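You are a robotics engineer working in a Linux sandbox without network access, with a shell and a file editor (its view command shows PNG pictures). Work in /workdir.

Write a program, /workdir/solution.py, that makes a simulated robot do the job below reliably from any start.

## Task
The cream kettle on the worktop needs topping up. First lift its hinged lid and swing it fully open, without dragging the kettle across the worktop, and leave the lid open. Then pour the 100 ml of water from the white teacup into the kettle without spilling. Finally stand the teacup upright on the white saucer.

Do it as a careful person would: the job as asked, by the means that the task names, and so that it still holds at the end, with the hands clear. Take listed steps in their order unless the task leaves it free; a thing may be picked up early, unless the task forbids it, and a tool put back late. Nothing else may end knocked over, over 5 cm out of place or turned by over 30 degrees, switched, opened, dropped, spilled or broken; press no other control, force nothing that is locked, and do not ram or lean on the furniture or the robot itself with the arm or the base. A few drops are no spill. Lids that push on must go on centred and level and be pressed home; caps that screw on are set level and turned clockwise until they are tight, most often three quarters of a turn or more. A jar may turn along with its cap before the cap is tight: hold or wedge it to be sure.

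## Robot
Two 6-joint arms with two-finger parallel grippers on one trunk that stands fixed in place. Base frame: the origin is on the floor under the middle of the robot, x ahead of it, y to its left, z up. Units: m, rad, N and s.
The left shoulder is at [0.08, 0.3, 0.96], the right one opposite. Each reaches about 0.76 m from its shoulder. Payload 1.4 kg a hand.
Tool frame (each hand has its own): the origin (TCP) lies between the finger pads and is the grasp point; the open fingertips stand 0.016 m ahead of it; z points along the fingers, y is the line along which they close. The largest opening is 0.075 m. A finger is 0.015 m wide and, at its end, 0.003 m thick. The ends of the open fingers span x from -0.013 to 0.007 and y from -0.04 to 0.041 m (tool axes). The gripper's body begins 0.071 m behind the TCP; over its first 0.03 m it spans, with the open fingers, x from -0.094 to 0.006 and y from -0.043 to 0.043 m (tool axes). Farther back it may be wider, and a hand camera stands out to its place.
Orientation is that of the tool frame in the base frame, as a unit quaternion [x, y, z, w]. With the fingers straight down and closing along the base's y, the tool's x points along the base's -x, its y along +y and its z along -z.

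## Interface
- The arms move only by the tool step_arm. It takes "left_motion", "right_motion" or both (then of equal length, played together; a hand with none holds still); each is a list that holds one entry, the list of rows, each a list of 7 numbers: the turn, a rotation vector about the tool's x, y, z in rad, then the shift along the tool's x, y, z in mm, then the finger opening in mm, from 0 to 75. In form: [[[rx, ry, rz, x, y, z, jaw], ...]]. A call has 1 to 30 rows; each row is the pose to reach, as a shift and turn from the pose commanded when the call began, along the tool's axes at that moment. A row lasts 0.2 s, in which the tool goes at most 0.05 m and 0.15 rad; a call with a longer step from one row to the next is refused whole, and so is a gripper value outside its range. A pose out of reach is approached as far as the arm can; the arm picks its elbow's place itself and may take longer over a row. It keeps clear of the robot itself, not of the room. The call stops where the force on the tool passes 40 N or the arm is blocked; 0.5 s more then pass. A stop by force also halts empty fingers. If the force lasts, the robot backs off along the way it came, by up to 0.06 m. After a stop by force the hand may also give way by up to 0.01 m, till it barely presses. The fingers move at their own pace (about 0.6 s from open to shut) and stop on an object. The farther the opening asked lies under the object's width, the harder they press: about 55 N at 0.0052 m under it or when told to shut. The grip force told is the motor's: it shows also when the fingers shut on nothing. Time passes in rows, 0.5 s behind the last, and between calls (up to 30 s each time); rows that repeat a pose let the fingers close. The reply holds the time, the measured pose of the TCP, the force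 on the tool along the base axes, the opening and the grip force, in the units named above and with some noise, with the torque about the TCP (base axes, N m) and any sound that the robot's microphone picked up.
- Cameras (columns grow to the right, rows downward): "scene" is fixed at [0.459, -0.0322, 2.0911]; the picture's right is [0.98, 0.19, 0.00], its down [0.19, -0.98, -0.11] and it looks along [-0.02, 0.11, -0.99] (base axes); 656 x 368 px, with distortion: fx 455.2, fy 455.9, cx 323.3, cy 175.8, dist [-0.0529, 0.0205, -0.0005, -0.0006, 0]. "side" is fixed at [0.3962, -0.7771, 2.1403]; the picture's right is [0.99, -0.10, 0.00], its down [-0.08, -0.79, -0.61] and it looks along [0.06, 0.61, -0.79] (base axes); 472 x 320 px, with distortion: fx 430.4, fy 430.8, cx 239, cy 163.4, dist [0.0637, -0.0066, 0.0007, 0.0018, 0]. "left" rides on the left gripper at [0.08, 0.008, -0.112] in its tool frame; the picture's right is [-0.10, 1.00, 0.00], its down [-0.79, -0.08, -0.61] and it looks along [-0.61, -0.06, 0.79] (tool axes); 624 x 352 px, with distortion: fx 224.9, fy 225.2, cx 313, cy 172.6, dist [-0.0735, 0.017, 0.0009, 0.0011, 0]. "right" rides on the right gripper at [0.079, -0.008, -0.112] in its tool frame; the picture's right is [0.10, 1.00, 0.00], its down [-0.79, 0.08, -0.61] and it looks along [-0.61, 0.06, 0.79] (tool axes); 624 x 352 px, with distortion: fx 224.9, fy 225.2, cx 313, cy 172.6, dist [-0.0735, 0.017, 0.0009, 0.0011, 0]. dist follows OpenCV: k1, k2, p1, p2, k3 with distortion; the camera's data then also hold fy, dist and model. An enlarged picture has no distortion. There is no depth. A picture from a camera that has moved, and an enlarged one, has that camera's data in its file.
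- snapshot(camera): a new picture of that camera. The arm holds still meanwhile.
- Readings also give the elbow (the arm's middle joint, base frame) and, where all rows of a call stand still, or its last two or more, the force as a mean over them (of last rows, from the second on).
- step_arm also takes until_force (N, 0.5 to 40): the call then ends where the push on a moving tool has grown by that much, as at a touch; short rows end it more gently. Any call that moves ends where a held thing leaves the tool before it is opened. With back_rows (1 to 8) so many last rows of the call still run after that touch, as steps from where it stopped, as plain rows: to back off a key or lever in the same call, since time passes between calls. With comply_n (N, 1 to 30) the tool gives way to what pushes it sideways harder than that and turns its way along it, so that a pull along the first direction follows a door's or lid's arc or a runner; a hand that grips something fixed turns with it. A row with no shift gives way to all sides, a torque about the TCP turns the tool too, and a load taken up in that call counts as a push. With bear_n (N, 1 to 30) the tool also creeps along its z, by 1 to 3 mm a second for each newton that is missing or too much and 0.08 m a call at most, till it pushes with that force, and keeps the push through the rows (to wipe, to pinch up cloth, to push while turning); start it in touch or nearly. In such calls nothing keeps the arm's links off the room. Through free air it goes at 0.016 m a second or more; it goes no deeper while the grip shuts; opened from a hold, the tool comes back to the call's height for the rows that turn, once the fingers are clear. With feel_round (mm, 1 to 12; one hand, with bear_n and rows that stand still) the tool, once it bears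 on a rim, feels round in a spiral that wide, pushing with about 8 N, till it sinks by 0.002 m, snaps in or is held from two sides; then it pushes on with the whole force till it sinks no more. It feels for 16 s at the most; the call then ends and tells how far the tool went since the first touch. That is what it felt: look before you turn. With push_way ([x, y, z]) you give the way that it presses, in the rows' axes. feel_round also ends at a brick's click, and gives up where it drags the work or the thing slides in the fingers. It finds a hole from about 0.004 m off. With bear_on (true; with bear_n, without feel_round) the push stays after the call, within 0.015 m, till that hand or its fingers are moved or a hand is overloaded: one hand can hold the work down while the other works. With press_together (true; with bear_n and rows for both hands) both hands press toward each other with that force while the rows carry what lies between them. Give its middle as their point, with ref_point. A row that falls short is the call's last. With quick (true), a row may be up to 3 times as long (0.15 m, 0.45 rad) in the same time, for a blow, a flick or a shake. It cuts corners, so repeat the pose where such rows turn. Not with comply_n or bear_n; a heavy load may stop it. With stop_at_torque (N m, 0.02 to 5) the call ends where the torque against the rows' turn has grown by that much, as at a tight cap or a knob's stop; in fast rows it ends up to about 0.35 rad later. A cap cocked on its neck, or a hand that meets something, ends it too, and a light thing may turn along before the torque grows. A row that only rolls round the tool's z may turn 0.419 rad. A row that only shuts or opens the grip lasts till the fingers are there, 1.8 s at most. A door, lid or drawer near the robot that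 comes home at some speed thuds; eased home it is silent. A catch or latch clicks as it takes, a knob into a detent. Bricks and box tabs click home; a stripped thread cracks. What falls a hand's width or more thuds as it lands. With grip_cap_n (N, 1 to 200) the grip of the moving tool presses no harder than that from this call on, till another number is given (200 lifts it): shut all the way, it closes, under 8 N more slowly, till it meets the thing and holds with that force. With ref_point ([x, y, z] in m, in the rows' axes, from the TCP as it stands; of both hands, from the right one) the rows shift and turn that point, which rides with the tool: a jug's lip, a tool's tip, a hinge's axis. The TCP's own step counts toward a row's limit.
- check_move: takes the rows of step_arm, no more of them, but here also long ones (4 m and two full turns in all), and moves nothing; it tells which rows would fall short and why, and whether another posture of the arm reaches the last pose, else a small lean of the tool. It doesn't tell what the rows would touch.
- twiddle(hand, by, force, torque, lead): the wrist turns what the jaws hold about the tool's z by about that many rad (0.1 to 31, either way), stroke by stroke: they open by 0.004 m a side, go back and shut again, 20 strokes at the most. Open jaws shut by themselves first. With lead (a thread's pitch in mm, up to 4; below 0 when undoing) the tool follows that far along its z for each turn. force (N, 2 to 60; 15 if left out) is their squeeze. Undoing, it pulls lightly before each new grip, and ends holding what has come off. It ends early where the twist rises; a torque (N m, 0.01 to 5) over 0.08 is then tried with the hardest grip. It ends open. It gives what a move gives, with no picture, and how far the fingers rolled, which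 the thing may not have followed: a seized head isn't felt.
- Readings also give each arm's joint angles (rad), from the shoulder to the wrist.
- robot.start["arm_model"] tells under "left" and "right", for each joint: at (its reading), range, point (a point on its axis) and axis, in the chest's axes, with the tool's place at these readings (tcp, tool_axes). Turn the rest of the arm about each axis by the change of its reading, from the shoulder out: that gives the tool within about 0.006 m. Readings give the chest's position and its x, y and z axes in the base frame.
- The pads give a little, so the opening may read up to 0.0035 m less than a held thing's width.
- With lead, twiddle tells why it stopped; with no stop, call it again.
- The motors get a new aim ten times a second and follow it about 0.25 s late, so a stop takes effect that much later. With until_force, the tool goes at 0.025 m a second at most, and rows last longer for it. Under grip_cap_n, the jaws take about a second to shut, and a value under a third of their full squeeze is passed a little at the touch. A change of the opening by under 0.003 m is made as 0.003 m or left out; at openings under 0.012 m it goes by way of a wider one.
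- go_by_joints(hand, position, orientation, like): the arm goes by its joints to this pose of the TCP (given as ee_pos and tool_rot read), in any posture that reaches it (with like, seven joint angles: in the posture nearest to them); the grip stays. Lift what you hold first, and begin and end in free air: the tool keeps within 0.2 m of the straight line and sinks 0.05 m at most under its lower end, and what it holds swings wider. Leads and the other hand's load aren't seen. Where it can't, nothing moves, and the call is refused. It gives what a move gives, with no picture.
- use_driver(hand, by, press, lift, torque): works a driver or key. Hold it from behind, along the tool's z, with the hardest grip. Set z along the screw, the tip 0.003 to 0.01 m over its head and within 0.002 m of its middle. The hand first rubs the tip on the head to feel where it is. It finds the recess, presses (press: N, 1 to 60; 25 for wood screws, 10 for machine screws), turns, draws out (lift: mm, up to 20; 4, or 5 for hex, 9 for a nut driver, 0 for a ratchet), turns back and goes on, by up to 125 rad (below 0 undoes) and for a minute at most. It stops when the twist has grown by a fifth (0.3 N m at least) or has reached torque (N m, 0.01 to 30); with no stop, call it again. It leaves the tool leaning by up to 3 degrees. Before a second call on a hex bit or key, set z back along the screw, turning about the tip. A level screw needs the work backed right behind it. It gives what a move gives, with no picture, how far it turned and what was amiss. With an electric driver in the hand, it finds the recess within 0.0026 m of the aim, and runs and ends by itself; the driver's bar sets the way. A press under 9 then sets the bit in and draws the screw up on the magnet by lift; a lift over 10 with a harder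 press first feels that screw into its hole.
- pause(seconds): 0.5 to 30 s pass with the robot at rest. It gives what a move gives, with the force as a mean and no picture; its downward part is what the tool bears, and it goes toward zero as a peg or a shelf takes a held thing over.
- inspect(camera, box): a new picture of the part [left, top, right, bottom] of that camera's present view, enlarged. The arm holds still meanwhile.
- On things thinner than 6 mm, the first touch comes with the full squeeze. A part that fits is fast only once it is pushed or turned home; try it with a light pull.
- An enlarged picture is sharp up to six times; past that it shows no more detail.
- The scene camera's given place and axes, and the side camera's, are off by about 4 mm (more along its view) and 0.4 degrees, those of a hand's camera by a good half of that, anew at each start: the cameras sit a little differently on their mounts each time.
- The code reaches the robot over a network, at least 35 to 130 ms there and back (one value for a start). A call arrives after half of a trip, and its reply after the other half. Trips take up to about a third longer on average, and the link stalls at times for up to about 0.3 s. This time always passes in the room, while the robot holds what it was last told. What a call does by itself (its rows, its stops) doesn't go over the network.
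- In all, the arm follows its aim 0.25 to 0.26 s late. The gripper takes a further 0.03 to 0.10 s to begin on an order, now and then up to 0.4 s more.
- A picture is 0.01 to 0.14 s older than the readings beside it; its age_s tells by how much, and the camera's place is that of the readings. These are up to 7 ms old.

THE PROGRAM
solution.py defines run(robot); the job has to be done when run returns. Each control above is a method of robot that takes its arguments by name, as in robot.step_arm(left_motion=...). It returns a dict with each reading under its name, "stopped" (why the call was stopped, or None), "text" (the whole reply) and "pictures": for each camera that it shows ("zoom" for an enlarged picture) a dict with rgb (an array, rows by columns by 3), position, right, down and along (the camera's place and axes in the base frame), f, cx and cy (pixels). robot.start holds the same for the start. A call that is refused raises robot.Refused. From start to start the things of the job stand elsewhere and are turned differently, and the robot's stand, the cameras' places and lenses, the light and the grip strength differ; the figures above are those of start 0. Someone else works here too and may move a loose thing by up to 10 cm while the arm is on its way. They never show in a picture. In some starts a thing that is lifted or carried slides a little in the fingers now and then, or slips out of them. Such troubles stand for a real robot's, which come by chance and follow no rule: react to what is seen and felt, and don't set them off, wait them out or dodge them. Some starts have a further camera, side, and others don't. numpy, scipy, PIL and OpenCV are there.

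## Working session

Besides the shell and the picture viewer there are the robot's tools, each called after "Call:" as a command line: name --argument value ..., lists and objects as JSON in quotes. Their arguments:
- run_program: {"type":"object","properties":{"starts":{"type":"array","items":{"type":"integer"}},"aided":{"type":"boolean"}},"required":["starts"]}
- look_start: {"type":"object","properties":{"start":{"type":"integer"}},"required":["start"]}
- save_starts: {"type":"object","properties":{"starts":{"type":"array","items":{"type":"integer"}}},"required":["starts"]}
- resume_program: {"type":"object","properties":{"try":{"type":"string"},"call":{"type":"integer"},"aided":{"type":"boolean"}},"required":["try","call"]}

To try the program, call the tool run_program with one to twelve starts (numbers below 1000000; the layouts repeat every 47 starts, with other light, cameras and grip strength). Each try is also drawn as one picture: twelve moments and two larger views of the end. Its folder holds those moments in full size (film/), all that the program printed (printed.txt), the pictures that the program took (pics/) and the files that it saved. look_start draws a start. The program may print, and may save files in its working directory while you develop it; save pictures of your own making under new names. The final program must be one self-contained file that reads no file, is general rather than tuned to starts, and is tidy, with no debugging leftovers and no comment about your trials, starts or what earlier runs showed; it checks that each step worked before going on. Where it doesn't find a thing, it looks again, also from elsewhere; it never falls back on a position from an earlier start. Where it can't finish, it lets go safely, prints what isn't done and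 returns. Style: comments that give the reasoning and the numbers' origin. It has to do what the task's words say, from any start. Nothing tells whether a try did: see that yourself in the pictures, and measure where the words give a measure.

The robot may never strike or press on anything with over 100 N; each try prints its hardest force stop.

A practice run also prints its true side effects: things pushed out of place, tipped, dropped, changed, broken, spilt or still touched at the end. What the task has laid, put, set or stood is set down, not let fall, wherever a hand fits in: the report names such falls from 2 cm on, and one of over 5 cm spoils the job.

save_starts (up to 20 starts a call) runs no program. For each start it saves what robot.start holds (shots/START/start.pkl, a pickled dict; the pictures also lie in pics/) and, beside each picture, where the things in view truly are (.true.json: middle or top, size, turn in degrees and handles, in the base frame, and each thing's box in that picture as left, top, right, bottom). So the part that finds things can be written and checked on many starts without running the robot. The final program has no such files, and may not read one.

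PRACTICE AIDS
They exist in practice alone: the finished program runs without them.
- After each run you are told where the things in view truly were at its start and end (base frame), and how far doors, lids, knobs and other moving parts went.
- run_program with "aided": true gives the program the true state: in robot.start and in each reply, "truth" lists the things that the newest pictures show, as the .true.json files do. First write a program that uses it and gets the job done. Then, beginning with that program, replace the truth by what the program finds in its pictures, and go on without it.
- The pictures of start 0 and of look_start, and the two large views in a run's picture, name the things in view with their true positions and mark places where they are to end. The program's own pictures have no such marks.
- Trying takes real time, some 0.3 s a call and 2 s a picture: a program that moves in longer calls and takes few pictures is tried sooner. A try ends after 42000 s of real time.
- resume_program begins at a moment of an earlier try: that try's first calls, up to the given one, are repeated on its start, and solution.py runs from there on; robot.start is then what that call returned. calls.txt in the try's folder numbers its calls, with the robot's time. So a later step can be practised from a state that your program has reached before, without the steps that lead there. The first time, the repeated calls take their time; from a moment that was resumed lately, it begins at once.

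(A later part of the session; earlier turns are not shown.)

```bash
cd /workdir && grep -n "def search" -A48 src/b_sight.py; cat t_shut.py | head -24
```

```text
442:    def search(self, picture, thing, low, high, count=3, full=False):
443-        """The likeliest poses of a standing thing between two corners, best first, with scores."""
444-        camera, frames = self.camera(picture), self.frames(picture.joints)
445-        hidden = self.screens(picture)
446-        hidden += [carry(frames[n], p) for other in self.base if other != thing and other != "saucer"
447-                   for n, _, p in PARTS[other]]
448-
449-        def scores(x, y, yaw, parts, shifts, blur):
450-            pose = standing(x, y, yaw)
451-            own = {thing: pose, "handle": pose, "lid": pose @ lid_swing(self.lid)}
452-            outline = Outline(picture, camera, own, parts, (), 4.0)
453-            if len(outline.local) < 10:
454-                return np.zeros((2, len(shifts)))
455-            pick = np.linspace(0, len(outline.local) - 1, min(len(outline.local), 200)).astype(int)
456-            uv = picture.pixels(camera, outline.points(own)[pick] + shifts[:, None])[0]
457-            seen = picture.inside(uv) & (cover.label(uv) < 0)
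458-            votes = picture.agreement(uv, outline.normal[pick], outline.tone[pick], blur) * seen
459-            # What is hidden neither counts for a place nor fully against it.
460-            share = votes.sum(1) / (0.5 * seen.sum(1) + 0.5 * len(pick))
461-            if full and picture.camera not in SIDE:
462-                share *= np.clip(self.water(picture, shifts + [x, y, WORKTOP]) / 2.0, 0.4, 1.0)
463-            return share, (votes - CHANCE * seen).mean(1) * len(outline.local)
464-
465-        cover = Outline(picture, camera, {}, [], hidden)
466-        middle = np.r_[(np.asarray(low) + high) / 2, WORKTOP]
467-        per_m = picture.focal[0] / np.linalg.norm(middle - camera[:3, 3])
468-        pace, tile = 0.003, 0.12
469-        blur = float(np.clip(np.round(per_m * pace * 0.6, 1), 1.0, 3.0))
470-        round_parts = [p for p in ROUND_PARTS[thing] if p[0] != "lid" or self.lid < deg(10)]
471-        shifts = block(*[np.arange(-tile / 2, tile / 2, pace)] * 2, (0.0,))
472-        spots, marks = [], []
473-        for x, y in zip(*grid(*(np.arange(a + tile / 2, b + tile / 2, tile) for a, b in zip(low, high)))):
474-            spots.append(shifts[:, :2] + [x, y])
475-            marks.append(scores(x, y, 0.0, round_parts, shifts, blur)[0])
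476-        spots, marks = np.concatenate(spots), np.concatenate(marks)
477-        marks[(spots > high).any(1)] = 0.0
478-        results = []
479-        near = block(*[np.arange(-0.014, 0.0141, 0.002)] * 2, (0.0,))
480-        yaws = deg(np.arange(0, 360, 6)) if len(PARTS[thing]) > 1 else [0.0]
481-        for _ in range(count):
482-            spot = spots[marks.argmax()]
483-            marks[np.linalg.norm(spots - spot, axis=1) < 0.025] = 0.0
484-            # The turn that explains the most edges wins, or hiding the handle would do as well.
485-            shares, totals = np.stack([scores(*spot, yaw, self.parts(thing), near, blur) for yaw in yaws], 1)
486-            i, j = np.unravel_index(totals.argmax(), totals.shape)
487-            results.append((shares[i, j], standing(*(spot + near[j, :2]), yaws[i])))
488-        return sorted(results, key=lambda result: -result[0])
from core import *
import pickle,sys,glob,re
def load(e):
    S=Sight(); S.mean,S.cov,S.base,S.holder,S.seen_at=[x.copy() if hasattr(x,'copy') else x for x in e['state']]; S.edge=e.get('edge'); return S
def pic(e):
    d=dict(e['pic']); d['rgb']=cv2.imdecode(d['rgb'],1); return Picture(e['cam'],d,e['joints'],e['jaws'])
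if __name__=='__main__':
  for run in sorted(glob.glob('runs/047_*')+glob.glob('runs/050_*')+glob.glob('runs/055_*')):
    T=open(run+'/trace.txt').read().split('\n'); L=pickle.load(open(run+'/log.pkl','rb'))
    k=[i for i,l in enumerate(T) if re.search(r'tilt (8[5-9]|9\d)/',l)]
    if not k: continue
    last=int(re.search(r'fit (\d+)',T[k[0]])[1])
    idx=[last-1]
    while L[idx[0]]['cam'] not in SIDE: idx.insert(0,idx[0]-1)
    out=[]
    for i in idx:
        r=[]
        for angle in (LID_DOWN,LID_OPEN):
            S=load(L[last]); S.loosen('kettle',six(0.002,0,0,0.03)); S.reset('lid',deg(1.5),angle)
            r.append('%.2f/%d'%S.fit(pic(L[i]),['kettle']).support['lid'])
        out.append(L[i]['cam']+' '+' '.join(r))
    print(run[5:],' | '.join(out),flush=True)
```

```bash
cd /workdir && wc -l src/*.py && cat mk.sh && cat src/g_job.py
```

```text
   183 src/a_geometry.py
   488 src/b_sight.py
   282 src/c_room.py
   205 src/d_l_lid_plans.py
   168 src/d_m_cup_plans.py
   125 src/e_rig.py
   215 src/f_scout.py
   404 src/g_job.py
  2070 total
cat src/[a-y]_*.py > core.py; cp core.py solution.py; for f in "$@"; do cat dev/$f.py >> solution.py; done; python -m py_compile solution.py && python -c "import core"


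# ---------------------------------------------------------------------------- the job

# The share of PRY and the pull on the knob. They grow in small steps, since what is left over flings the lid.
PULSES = [(share, 3.0) for share in np.linspace(0.2, 1, 5)] + [(1.0, pull) for pull in np.arange(5.0, 18, 2)]
LIGHT_SQUEEZE = 8       # lets the knob pivot between the pads with 1 N on the kettle, which slides at 2.5 N
LID_DOWN = deg(1.5)     # between latched and lying on the catch, at 3 degrees
RESTING = 4.0           # on the kettle between pulls
CUP_WEIGHT = 1.8        # between empty and full, by how far the arm sags


def strength(lead, extra=0.0):
    """The most force of which lead is the lead for each newton, on top of an extra lead. The robot ends
    a call where a joint trails by 0.5 rad, or where the force with the joints' friction reads 40 N."""
    return min(np.min((0.47 - np.sign(lead) * extra) / np.maximum(np.abs(lead), 1e-6)), 28.0)


class Job(Scout):

    def __init__(self, robot):
        super().__init__(robot)
        self.grip = self.taken_from = None      # how and where the held cup was picked up
        self.unlatched = self.fit_to_pour = self.poured = False
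        self.effort = 1.0                       # how many times the pulls of PULSES the catch gets next
        self.pours = (None, None)               # a pose of the kettle, and each grip's cost of pouring there

    # ---- the lid

    def shows_lid_open(self, pictures):
        """Whether pictures show the lid standing at its stop; the estimate follows the answer."""
        self.sight.loosen("kettle", six(0.002, 0, 0, 0.03))
        shares = []
        for angle in (LID_DOWN, LID_OPEN):
            self.sight.reset("lid", deg(1.5), angle)
            found = np.reshape([self.sight.fit(picture, ["kettle"]).support["lid"] for picture in pictures], (-1, 2))
            shares.append(found[:, 0] @ found[:, 1] / max(found[:, 1].sum(), LEAST_OUTLINE))
        # The open kettle's dark mouth passes for half of a shut lid.
        is_open = shares[1] > max(0.6 * shares[0], 0.2)
        self.sight.reset("lid", deg(1.5), LID_OPEN if is_open else LID_DOWN)
        return is_open

    def lid_is_open(self):
        self.find("kettle")
        return self.shows_lid_open(list(self.close_ups("kettle")))

    def hold_kettle(self, hand, hold, pose, start):
        """Take hold of the kettle's handle, or bear on its spout."""
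        if hold is ON_HANDLE:
            self.reach(hand, "kettle", start, pose, hold.jaw)
            self.set_jaw(hand, 0.0)
            if abs(self.width(hand) - 2 * KETTLE_HANDLE_R) > 0.007:
                raise Setback("the fingers missed the kettle's handle")
        else:
            self.reach(hand, "kettle", start, raised(pose, 0.004), hold.jaw)
        self.way_out[hand] = self.way_out[hand][:2] + (RESTING * Z,)
        self.lean(hand, -RESTING * Z)
        if (self.tool(hand) @ np.r_[hold.point, 1])[2] < WORKTOP + (pose @ np.r_[hold.point, 1])[2] - 0.01:
            raise Setback("the fingers slid off the kettle's " + hold.name)

    def take_knob(self, hand, grip, squeeze):
        pose = on_knob(grip, self.sight.lid)
        self.reach(hand, "kettle", raised(backed(pose, STAND_OFF), 0.008), pose, KNOB_JAW)
        self.set_jaw(hand, 0.0, squeeze)
        self.check_knob(hand)

    def check_knob(self, hand):
        if abs(self.width(hand) - 2 * KNOB_R) > 0.007:
            raise Setback("the knob isn't in the fingers")

    def unlatch(self):
        plan = plan_unlatching(self.sight)
        if not plan:
            raise Setback("the arms can't both get to the kettle where it stands")
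        hand, grip, hold, pose, start = plan
        self.hold_kettle(other(hand), hold, pose, start)
        self.take_knob(hand, grip, FULL_SQUEEZE)
        if not self.work_catch(hand, grip, hold):
            raise Setback("the lid's catch didn't give")
        self.unlatched = True
        self.clear_hands()

    def work_catch(self, hand, grip, hold):
        """Pry, twist and pull ever harder, and press with the other hand meanwhile; tells whether the knob came
        up. The soft arm stores each force like a spring, so it is brief and taken back at once."""
        holder, kettle, shut = other(hand), self.sight.pose("kettle"), self.tool(hand)
        knob = shut @ shift(KNOB_IN_HAND) @ frame(rot(Y, grip[1] - PRY_TILT))
        self.glide(hand, knob @ shift(-KNOB_IN_HAND), spin=0.08)
        pull = self.lead(hand, Z, KNOB_IN_HAND)
        # With little lever, prying would only use up the wrist's strength.
        most = PRY * np.clip(pry_lever(grip[0]) / 0.02, 0.3, 1)
        pry = most * (pull - self.lead(hand, Z, RIM_IN_HAND))
        twist = self.lead(hand, torque=TWIST * np.sin(grip[0]) * kettle[:3, :3] @ heading(grip[0]))
        through = carry(inverse(self.tool(holder)) @ kettle, hold.through[None])[0]
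        press, rest = self.lead(holder, kettle[:3, :3] @ hold.force, through), self.joints(holder)
        resting, last = rest + self.lead(holder, -RESTING * Z), self.joints(hand)
        turn, limit, effort = np.zeros(3), 0.005, self.effort
        self.effort = min(effort + 0.5, 2.0)
        for share, force in PULSES:
            lie = frame(from_vector(turn) @ knob[:3, :3], knob[:3, 3])
            base = self.readings(hand, lie @ shift(-KNOB_IN_HAND))
            # The kettle's own weight holds it down against some 5 N of the pull.
            force = min(effort * force, strength(pull, twist + share * pry), strength(press) + 5.0)
            taut, hard = base + 0.5 * twist + 0.1 * pry + 2.0 * pull, base + twist + share * pry + force * pull
            down = rest + np.clip(force + 0.5 * share * most, 8.0, strength(press)) * press
            # The arm takes three rows to build up the whole force.
            self.play({hand: [last, taut] + 4 * [hard] + [taut, taut], holder: [resting] + 6 * [down] + [resting]})
            last = taut
            self.check_knob(hand)
            # While the catch holds, the pads give by 3 mm at first and 2 mm a pull at most; the freed
            # knob jumps by 5 mm or more.
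            rise = carry(self.tool(hand), KNOB_IN_HAND[None])[0, 2] - knob[2, 3]
            if rise > limit:
                break
            limit = min(rise + 0.0035, 0.008)
            # The next pulse begins from where the fingers have come to lie, unless they keep slipping.
            turn = np.clip(to_vector(self.tool(hand)[:3, :3] @ knob[:3, :3].T), -deg(10), deg(10))
        # Back off the rim; a newton of pull stays, so that the lid isn't pressed home again.
        base = self.readings(hand, lie @ frame(rot(Y, PRY_TILT - grip[1])) @ shift(-KNOB_IN_HAND))
        self.play({hand: np.linspace(last, base + pull, 4), holder: 4 * [resting]})
        return rise > limit

    def swing(self, hand, poses, start, end):
        """Take the lid from the angle start to end with the tool poses that poses(angle) gives in the
        kettle's frame. A few newtons against its stop would drag the kettle, so the last of the way is
        measured by the hand's camera. From 3 degrees short of its stop it goes home by itself."""
        angles = deg(np.arange(0, 95, 0.5))
        for aim_at in [min(end, LID_OPEN - deg(8))] + 4 * [end + deg(1)]:
            kettle = self.sight.pose("kettle")
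            kettle = shift((self.tool(hand) - kettle @ poses(start))[:3, 3]) @ kettle
            # The arm lags upward, where it is soft, and would pull the kettle along where it is stiff.
            # So it goes in short pieces, each from where it has really got to.
            stops = np.linspace(start, aim_at, int(abs(aim_at - start) / deg(7)) + 2)
            for piece in zip(stops, stops[1:]):
                way = kettle @ np.array([poses(angle) for angle in np.linspace(*piece, 5)[1:]])
                self.follow(hand, self.readings(hand, way), 0.03, 0.35)
                if gap(self.tool(hand), way[-1])[0] > 0.022:     # the joints' friction explains 15 mm
                    raise Setback("the lid doesn't follow the hand")
            distances = gap(self.tool(hand), kettle @ np.array([poses(angle) for angle in angles]))[0]
            self.sight.reset("lid", deg(3), angles[distances.argmin()])
            self.sight.loosen("kettle", six(0.001, 0, 0, 0.01))
            seen = self.accept(self.snapshot(hand), "kettle")
            start = self.sight.lid
            if start > end - (deg(2) if seen else 0.0):
                break

    def push_lid(self, hand, push, end):
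        """Take the lid over from the other hand and push it on to the angle end."""
        start = self.sight.lid - deg(3)
        self.reach(hand, "kettle", backed(under_lid(push, start), STAND_OFF), under_lid(push, start), 0.0)
        self.park(other(hand))
        self.swing(hand, lambda angle: under_lid(push, angle), start, end)
        away = -0.045 * self.sight.pose("kettle")[:3, 0] if end == LID_OPEN else -STAND_OFF * self.tool(hand)[:3, 2]
        self.way_out[hand] = (0.0, away + (0.01 if end == LID_OPEN else -0.003) * Z, None)

    def open_lid(self):
        if self.lid_is_open():
            return
        if not self.unlatched:
            self.unlatch()
            self.sight.reset("lid", deg(1.5), LID_DOWN)
            self.find("kettle")
        plan = plan_swing(self.sight)
        if not plan:
            raise Setback("no arm can swing the lid where the kettle stands")
        hand, grip, reach, pushes = plan
        self.take_knob(hand, grip, LIGHT_SQUEEZE)
        self.unlatched = False      # unless the lid follows
        self.swing(hand, lambda angle: on_knob(grip, angle), self.sight.lid, reach)
        self.check_knob(hand)
        self.unlatched = True
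        lid = self.sight.pose("kettle") @ lid_swing(self.sight.lid)
        self.way_out[hand] = (KNOB_JAW, 0.008 * lid[:3, 2] - STAND_OFF * self.tool(hand)[:3, 2], None)
        for push, end in pushes:
            hand = other(hand)
            self.push_lid(hand, push, end)
        self.clear_hands()
        if not self.lid_is_open():
            raise Setback("the lid didn't stay open")

    # ---- handling the cup

    def holds_cup(self):
        hand = self.sight.holder
        return hand is not None and self.width(hand) > self.grip.width[0]

    def cup(self):
        return self.sight.frames({hand: self.joints(hand) for hand in SIDE})["cup"]

    def watch_held(self, target=None, needed=False):
        """Measure how the cup sits in the fingers, where it may slide, and where the target is."""
        hand = self.sight.holder
        if not self.holds_cup():
            raise Setback("the cup slipped out of the fingers")
        # The load bends the wrist by up to 2 degrees more than its readings tell.
        self.sight.loosen((hand, "play"), deg([0.1, 0.2, 0.3, 0.8, 0.3, 0.3]))
        self.sight.loosen("cup", six(0.001, 0.001, 0.02, 0.02))
        picture = self.snapshot(hand)
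        best = self.sight.fit(picture, ["cup"])
        for slide in (0.003, 0.008):
            # Between the pads it can only pivot and slide; that is believed where it fits clearly better.
            axes, place = self.sight.pose("cup")[:3, :3], self.sight.pose("cup")[:3, 3]
            self.sight.loosen("cup", slide * np.array([np.r_[X @ axes, 0, 0, 0], np.r_[Z @ axes, 0, 0, 0],
                                                       50 * np.r_[np.cross(Y, place) @ axes, Y @ axes]]))
            tried = self.sight.fit(picture, ["cup"])
            best = tried if tried.support["cup"][0] > best.support["cup"][0] + 0.06 else best
        if best.support["cup"][0] >= 0.3:
            self.sight.mean, self.sight.cov = best.mean, best.cov
        elif best.support["cup"][1] >= LEAST_OUTLINE:
            raise Setback("the cup isn't seen in the fingers")
        if target:
            self.sight.loosen(target, six(0.0015, 0, 0, 0.02))
            # The cup hides much from the hand's camera, so the fixed cameras have the first word.
            fixed = self.confirm(target) if needed else None
            own = fixed is not False and self.accept(picture, target, self.sight.base)
            if fixed is False or (needed and not fixed and not own):
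                raise Setback("the %s isn't where it was" % target)

    def take_cup(self, plan):
        if not plan.picks:
            raise Setback("no arm can take the cup where it stands")
        _, hand, kind, place, self.fit_to_pour = plan.picks[0]
        self.grip, turn = CUP_GRIPS[kind], frame(rot(Z, TURNS[place]))
        self.reach(hand, "cup", turn @ self.grip.start, turn @ self.grip.tool, self.grip.jaw)
        self.taken_from = self.sight.pose("cup")
        self.set_jaw(hand, 0.0)
        if not self.grip.width[0] < self.width(hand) < self.grip.width[1]:
            raise Setback("the fingers missed the cup")
        self.sight.put("cup", inverse(self.tool(hand)) @ self.taken_from, six(0.002, 0.002, 0.03, 0.05), hand)
        self.lean(hand, CUP_WEIGHT * Z, self.sight.pose("cup")[:3, 3])
        for height in (0.02, LIFT):
            self.settle(hand, raised(self.taken_from, height) @ inverse(self.sight.pose("cup")), within=0.005, tries=2)
            self.watch_held()
        self.way_out[hand] = None

    def put_cup(self, plan):
        """Stand the held cup at the plan's best place."""
        hand = self.sight.holder
        stands = plan.set_downs(hand, self.grip, self.sight.pose("cup"), self.cup())
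        if not len(stands):
            raise Setback("the %s arm has nowhere to put the cup" % hand)
        on_saucer = np.allclose(stands[0][:3, 3], well(self.sight), atol=0.005)
        target = "saucer" if on_saucer else None

        def tool_at(height):
            stand = frame(stands[0][:3, :3], well(self.sight)) if on_saucer else stands[0]
            return raised(stand, height) @ inverse(self.sight.pose("cup"))

        self.travel(hand, lambda: tool_at(LIFT), lambda needed: self.watch_held(target, needed))
        self.settle(hand, tool_at(0.018), within=0.003)
        self.watch_held(target)
        self.settle(hand, tool_at(0.005), within=0.002)
        self.lower_and_release(hand, tool_at(0.0)[2, 3])

    def lower_and_release(self, hand, height):
        """Hand the weight over in small steps until the cup sinks no more. The force reading is too
        rough to feel it; in free air a step sinks the hand by 3 mm or more, once friction is overcome."""
        heights = [self.tool(hand)[2, 3]]
        while len(heights) < 4 or (len(heights) < 14 and heights[-4] - heights[-1] > 0.003):
            self.lean(hand, -CUP_WEIGHT / 3 * Z, self.sight.pose("cup")[:3, 3])
            heights.append(self.tool(hand)[2, 3])
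        if heights[-1] > height + 0.013:
            self.glide(hand, raised(self.tool(hand), LIFT))
            raise Setback("the cup met something on its way down")
        cup = self.cup()
        away = self.tool(hand)[:3, :3] @ (inverse(self.grip.tool) @ self.grip.start)[:3, 3]
        self.way_out[hand] = (self.grip.jaw, away + 0.005 * Z, None)
        foot = np.r_[cup[:2, 3], WORKTOP + WELL_FLOOR * (np.linalg.norm((cup[:3, 3] - well(self.sight))[:2]) < WELL_R)]
        self.sight.put("cup", frame(rot(Z, np.arctan2(cup[1, 0], cup[0, 0])), foot), six(0.004, 0, 0, 0.06))
        self.park(hand)

    # ---- pouring and serving

    def pour_costs(self):
        kettle = self.sight.pose("kettle")
        if self.pours[0] is None or np.dot(gap(kettle, self.pours[0]), [1, 0.1]) > 0.012:
            costs = {}
            for hand in SIDE:
                room = Room(self.sight, hand)
                room.poses.pop("cup", None)
                costs.update({(hand, k): plan_pour(room, inverse(grip.tool))[0] for k, grip in enumerate(POURING_GRIPS)})
            self.pours = (kettle, costs)
        return self.pours[1]

    def plan_pour(self, hand):
        ways = plan_pour(self.room(hand), self.sight.pose("cup"))[1]
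        if ways is None:
            self.fit_to_pour = False
            raise Setback("the arm can't pour with the cup held like this")
        return ways

    def tip_cup(self):
        hand = self.sight.holder
        ways = self.plan_pour(hand)

        def tool_at(way):
            return pouring(self.sight.pose("kettle"), way) @ inverse(self.sight.pose("cup"))

        self.travel(hand, lambda: tool_at(ways[0]), lambda needed: self.watch_held("kettle", needed))
        self.watch_held("kettle", True)
        if not self.shows_lid_open([self.snapshot(hand), *self.close_ups("kettle")]):
            raise Setback("the lid isn't open any more")
        if rate(self.room(hand), tool_at(ways), PINCH, -0.15, cup=self.sight.pose("cup"))[2].min() < 0.002:
            raise Setback("the pour has to be planned anew for how the cup sits now")
        self.settle(hand, tool_at(ways[0]), within=0.004)
        path = self.readings(hand, tool_at(np.concatenate([np.linspace(a, b, 6)[1:] for a, b in zip(ways, ways[1:])])))
        upright = self.joints(hand)
        # In one brisk sweep: a thin, slow stream clings to the cup and runs off its foot.
        self.follow(hand, path, speed=0.15, spin=0.6)
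        self.watch_held()
        self.settle(hand, tool_at(ways[-1]), within=0.01, tries=2)
        self.note(self.robot.pause(seconds=2.0))
        self.poured = self.cup()[2, 2] < np.cos(deg(86))
        self.follow(hand, np.r_[path[-2::-1], [upright]], speed=0.1, spin=0.5)
        if not self.poured:
            raise Setback("the cup didn't tip far enough")

    def pour(self):
        for _ in range(5):
            if self.poured:
                return
            if self.sight.lid < LID_OPEN / 2:
                if self.sight.holder:
                    self.put_cup(CupPlan(self.sight, self.taken_from, self.pour_costs()))
                self.open_lid()
            self.find("kettle")
            if not self.sight.holder:
                self.find("saucer")
                self.find("cup", full=True)
            plan = CupPlan(self.sight, self.taken_from if self.sight.holder else self.cup(), self.pour_costs())
            if not self.sight.holder:
                self.take_cup(plan)
            if self.fit_to_pour:
                self.tip_cup()
            else:
                self.put_cup(plan)
        raise Setback("the cup didn't get into a grip to pour from")

    def serve(self):
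        for _ in range(5):
            self.find("saucer")
            if not self.sight.holder:
                self.find("cup")
                # The saucer's well leaves the cup's foot 10 mm of play.
                if np.linalg.norm((self.cup()[:3, 3] - well(self.sight))[:2]) < 0.012:
                    return
            plan = CupPlan(self.sight, self.taken_from if self.sight.holder else self.cup())
            if not self.sight.holder:
                self.take_cup(plan)
            self.put_cup(plan)
        raise Setback("the cup didn't get onto the saucer")

    # ---- after a setback

    def clear_hands(self):
        """Free and park each hand that doesn't hold the cup."""
        hand = self.sight.holder
        if hand and not self.holds_cup():
            cup = self.cup()
            self.sight.put("cup", standing(*cup[:2, 3], np.arctan2(cup[1, 0], cup[0, 0])), six(0.01, 0, 0, 0.2))
            self.way_out[hand] = self.way_out[hand] or (self.grip.jaw, 0.02 * Z, None)
        # The hand on the knob goes first, while the other still steadies the kettle.
        free = sorted((hand for hand in SIDE if hand != self.sight.holder), key=lambda h: -self.tool(h)[2, 3])
        for hand in free:
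            self.leave(hand)
        for hand in free if self.sight.edge else ():
            self.park(hand)

    def recover(self):
        self.sight.failed_aims += [self.last_aim] * bool(self.last_aim)
        self.last_aim = None
        self.clear_hands()

    def give_up(self):
        if self.holds_cup():
            self.put_cup(CupPlan(self.sight, self.taken_from))
        self.clear_hands()


def attempt(robot, action):
    """Whether an action went through."""
    try:
        action()
        return True
    except (Setback, robot.Refused) as trouble:
        print("Setback:", trouble)
        return False


def run(robot):
    job = Job(robot)
    steps = [("finding the things", job.survey), ("opening the lid", job.open_lid),
             ("pouring the water", job.pour), ("standing the cup on the saucer", job.serve),
             ("leaving the lid open", job.open_lid)]
    for index, (_, step) in enumerate(steps):
        for _ in range(8):
            if attempt(robot, step):
                break
            attempt(robot, job.recover)
        else:
            any(attempt(robot, job.give_up) for _ in range(3))
            print("Not done:", ", ".join(name for name, _ in steps[index:]))
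            return
    print("Done: the lid is open, the water is in the kettle and the cup stands on the saucer.")
```

```bash
cd /workdir && cat src/d_m_cup_plans.py
```

```text
# ---------------------------------------------------------------------------- choosing how to handle the cup
# The cup is wider than the hand opens. It pours well only when held by its handle, which may point
# anywhere, so it is first turned or moved by the rim, one finger inside and one outside, where that
# is needed. "held" is always the cup's pose in the tool frame.

RIM_JAW, CUP_HANDLE_JAW = 0.03, 0.036       # 12 mm or more to spare on each side
RIM_DEPTH = 0.021       # of the fingertip under the rim; the water stands about 26 mm under it
WALL_SLOPE = np.arctan2(CUP_R - CUP_PROFILE[-2][0], CUP_TOP - CUP_PROFILE[-2][1])
LIFT = 0.045            # straight up and down at each end of a carry
TURNS = deg(np.arange(0, 360, 15))
EXTRA_MOVE = 2.0        # the price of setting the cup down on the way, in the units of ease()
POUR_TILTS = deg([16, 30, 45, 60, 76, 93])      # the wall slopes down to the lip from 86 degrees on
DRY_TILT = deg(20)      # 100 ml reach the lip at about 34 degrees
MOUTH = np.array([-0.004, 0.0, KETTLE_TOP])     # the middle of what the open lid leaves free

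# The tool's pose in the cup's frame and the pose it comes from, the opening on the way, the least
# and most that the shut jaws should read, the steps of TURNS round the cup at which it may be used.
Grip = namedtuple("Grip", "tool start jaw width places price")


def rim_grip(side, tilt):
    height = CUP_TOP - RIM_DEPTH + 0.016 * np.cos(tilt) + 0.006 * np.sin(tilt)
    tool = frame(rot(Y, WALL_SLOPE) @ aim(side * np.pi / 2, tilt, 0.0), [CUP_R - 0.003, 0.0, height])
    balls = hand_balls(RIM_JAW)
    spare = (to_cup_handle(carry(frame(rot(Z, TURNS)) @ tool, balls[:, :3])) - balls[:, 3]).min(-1)
    return Grip(tool, raised(tool, LIFT), RIM_JAW, (0.001, 0.012), np.flatnonzero(spare > 0.012), 0.3)


def handle_grip(tilt, price):
    """The handle lies between the pads, and the fingers end 3 mm from the wall."""
    tool = frame(aim(np.pi, tilt, 0.0), [0.0635, 0.0, 0.047])
    return Grip(tool, backed(tool, STAND_OFF), CUP_HANDLE_JAW, (0.007, 0.015), np.array([0]), price)


# Flatter fingers reach farther over the kettle. Beyond 59 degrees the hand's camera would meet the
# worktop, so the two flattest grips work only where it hangs over the front edge.
POURING_GRIPS = [handle_grip(deg(tilt), price) for tilt, price in ((48, 0.0), (59, 0.0), (75, 0.3), (86, 1.2))]
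CUP_GRIPS = POURING_GRIPS + [rim_grip(side, deg(tilt)) for side in (1, -1) for tilt in (26, 40, 52)]


def standing_cost(room, cups, tool, grip):
    """Cost of the hand's being at the pose tool on cups that stand at these poses, of coming there and
    of lifting them."""
    worth = np.full(cups.shape[:-2], 2.0)
    for pose in (tool, raised(tool, LIFT), tool @ inverse(grip.tool) @ grip.start):
        alive = np.isfinite(worth)
        worth[alive] = np.minimum(worth[alive], ease(room, cups[alive] @ pose, grip.jaw))
    return 2.0 - worth


class CupPlan:
    """The cheapest chains of picks and set-downs, by value iteration over places and headings.
    The first place is where the cup stands or was taken from, the second the saucer."""

    def __init__(self, sight, cup, pour_costs=None):
        self.rooms = {hand: Room(sight, hand) for hand in SIDE}
        for room in self.rooms.values():
            room.poses.pop("cup", None)
        # Free places lie well on the worktop, in front of what stands at its back and short of the sink.
        feet = block(sight.edge + np.array([0.065, 0.1, 0.14, 0.18, 0.22]), np.arange(-0.3, 0.31, 0.05), (WORKTOP,))
        feet = np.r_[[cup[:3, 3], well(sight)], feet]
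        stands = frame(rot(Z, np.arctan2(cup[1, 0], cup[0, 0]) + TURNS), feet[:, None])
        spare = room.distance(carry(stands, CUP_BALLS[:, :3]), ("worktop",)) - CUP_BALLS[:, 3]
        crowding = np.where(spare.min(-1) > 0.022, 12 * np.maximum(0.045 - spare.min(-1), 0), np.inf)
        crowding[1] = 0.0
        keep = np.isfinite(crowding).any(1) | (np.arange(len(feet)) == 0)
        self.stands, self.crowding = stands[keep], crowding[keep]
        self.ways = [(hand, kind, standing_cost(self.rooms[hand], self.stands, grip.tool, grip))
                     for hand in SIDE for kind, grip in enumerate(CUP_GRIPS)]
        self.cost = np.full(self.crowding.shape, np.inf)
        self.cost[1] = 0.0
        onward = self.iterate({}, self.crowding)
        if pour_costs:
            # The full cup stays off the saucer; a pour also pays for the way on from it to the saucer.
            self.cost[:] = self.crowding[1] = np.inf
            self.iterate({key: cost + onward[key + (0,)] for key, cost in pour_costs.items()}, self.crowding)

    def iterate(self, endings, crowding):
        """Fills cost, the price of the rest of the job from each stand, and picks, the ways to begin."""
        onward = {}
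        for _ in range(3):
            self.picks = []
            for hand, kind, at in self.ways:
                for place in CUP_GRIPS[kind].places:
                    here, ending = np.roll(at, -place, 1), endings.get((hand, kind), np.inf)
                    rest = onward[hand, kind, place] = min(ending, EXTRA_MOVE + (here + crowding + self.cost).min())
                    total = here + CUP_GRIPS[kind].price + rest
                    self.cost = np.minimum(self.cost, total)
                    self.picks += [(total[0, 0], hand, kind, place, rest == ending)] * bool(total[0, 0] < np.inf)
        self.picks.sort()
        return onward

    def set_downs(self, hand, grip, held, now):
        """Where to stand the held cup, best first; of two equal places the nearer one."""
        total = standing_cost(self.rooms[hand], self.stands, inverse(held), grip) + self.crowding + self.cost
        distance, angle = gap(self.stands, now)
        total += 2.0 * distance + 0.1 * angle
        order = np.argsort(total, axis=None)[:np.isfinite(total).sum()]
        return self.stands.reshape(-1, 4, 4)[order]


def well(sight):
    return sight.pose("saucer")[:3, 3] + WELL_FLOOR * Z


def pouring(kettle, way):
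    """The cup's pose while it pours. A way is: its tilt, the lip's angle round the cup, the stream's
    direction, the shift (x, y) of where the stream lands, and the cup's height over the kettle."""
    way = np.asarray(way)
    tilt, lip, azimuth = way[..., 0], way[..., 1], way[..., 2]
    radii, heights = np.array(CUP_PROFILE).T
    hang = ((CUP_TOP - heights) * np.cos(tilt)[..., None] - (CUP_R - radii) * np.sin(tilt)[..., None]).max(-1)
    # The first drops run back along the cup's wall, so the lip is set a little beyond the middle.
    place = carry(kettle, MOUTH[None])[0] + 0.004 * heading(azimuth) + way[..., 3:] + hang[..., None] * Z
    return (frame(rot(Z, azimuth) @ rot(Y, tilt) @ rot(Z, -lip), place)
            @ shift(-CUP_R * heading(lip) - CUP_TOP * Z))


def pour_stage(room, held, tilt, lip, azimuth):
    """For each lip and direction, the best way at this tilt, its joint readings and its cost."""
    kettle = room.poses["kettle"]
    inward = unit((ARM_FOOT * [1, SIDE[room.hand], 1] - kettle[:3, 3]) * [1, 1, 0])
    off_lid = -kettle[:3, 0]
    shifts = [(0, 0), (0.012, 0), (0, 0.012), (0.022, 0), (0.015, 0.015), (0, 0.022), (0.032, 0), (0.022, 0.022)]
    wet = tilt > DRY_TILT
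    shifts += [(0.05, 0), (0.07, 0), (0.045, 0.03)] * (not wet)
    shifts = [a * inward + b * off_lid for a, b in shifts]
    aside = np.sign(inward @ kettle[:3, 1]) * kettle[:3, 1]
    shifts += [0.025 * aside, 0.05 * aside, 0.05 * aside + 0.03 * inward]
    shifts = [s + height * Z for s in shifts for height in (0.016, 0.028, 0.045)]
    shifts = [s for s in shifts if not wet or np.hypot(*s[:2]) < 0.0335]
    price = [(np.hypot(*s[:2]) / (0.028 if wet else 0.09)) ** 2 + 12 * (s[2] - 0.016) for s in shifts]
    ways, cost = np.zeros((len(lip), 6)), np.full(len(lip), np.inf)
    for k in np.argsort(price):
        i = np.flatnonzero(cost > price[k] + 0.15)
        tried = np.c_[np.full(len(i), tilt), lip[i], azimuth[i], np.tile(shifts[k], (len(i), 1))]
        total = price[k] + 2.0 - ease(room, pouring(kettle, tried) @ inverse(held), PINCH, 0.008, cup=held)
        better = total < cost[i]
        ways[i[better]], cost[i[better]] = tried[better], total[better]
    ways, cost = ways[cost < np.inf], cost[cost < np.inf]
    return ways, room.sight.readings_for(room.hand, pouring(kettle, ways) @ inverse(held))[0], cost


def plan_pour(room, held):
    """The cost and the ways, one for each of POUR_TILTS, of the best pour with the cup held like this."""
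    fingers = inverse(held)[:2, 3]
    lips = deg(np.arange(45, 316, 15))      # the water keeps off the handle and the fingers
    lips = lips[np.cos(lips - np.arctan2(fingers[1], fingers[0])) < np.cos(deg(44))]
    lip, azimuth = grid(lips, deg(np.arange(0, 360, 10)))
    paths = None
    for tilt in POUR_TILTS:
        ways, joints, cost = pour_stage(room, held, tilt, lip, azimuth)
        if paths is not None and len(ways):
            turn = (ways[:, None, 1:3] - paths[:, -1, 1:3] + np.pi) % (2 * np.pi) - np.pi
            steps = np.abs(joints[:, None] - last_joints).max(-1)
            # A lip that wanders swirls the water, and a stream that swings is harder to aim.
            totals = last_cost + 1.5 * (turn ** 2).sum(-1) + 0.8 * steps ** 2 + np.where(steps > 0.9, np.inf, 0)
            source, rows = totals.argmin(1), np.arange(len(ways))
            ways[:, 1:3] = paths[source, -1, 1:3] + turn[rows, source]
            paths, cost = np.concatenate([paths[source], ways[:, None]], 1), cost + totals[rows, source]
        elif len(ways):
            paths = ways[:, None]
        if not np.isfinite(cost).any():
            return np.inf, None
        last_joints, last_cost = joints, cost
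    return cost.min(), paths[cost.argmin()]
```

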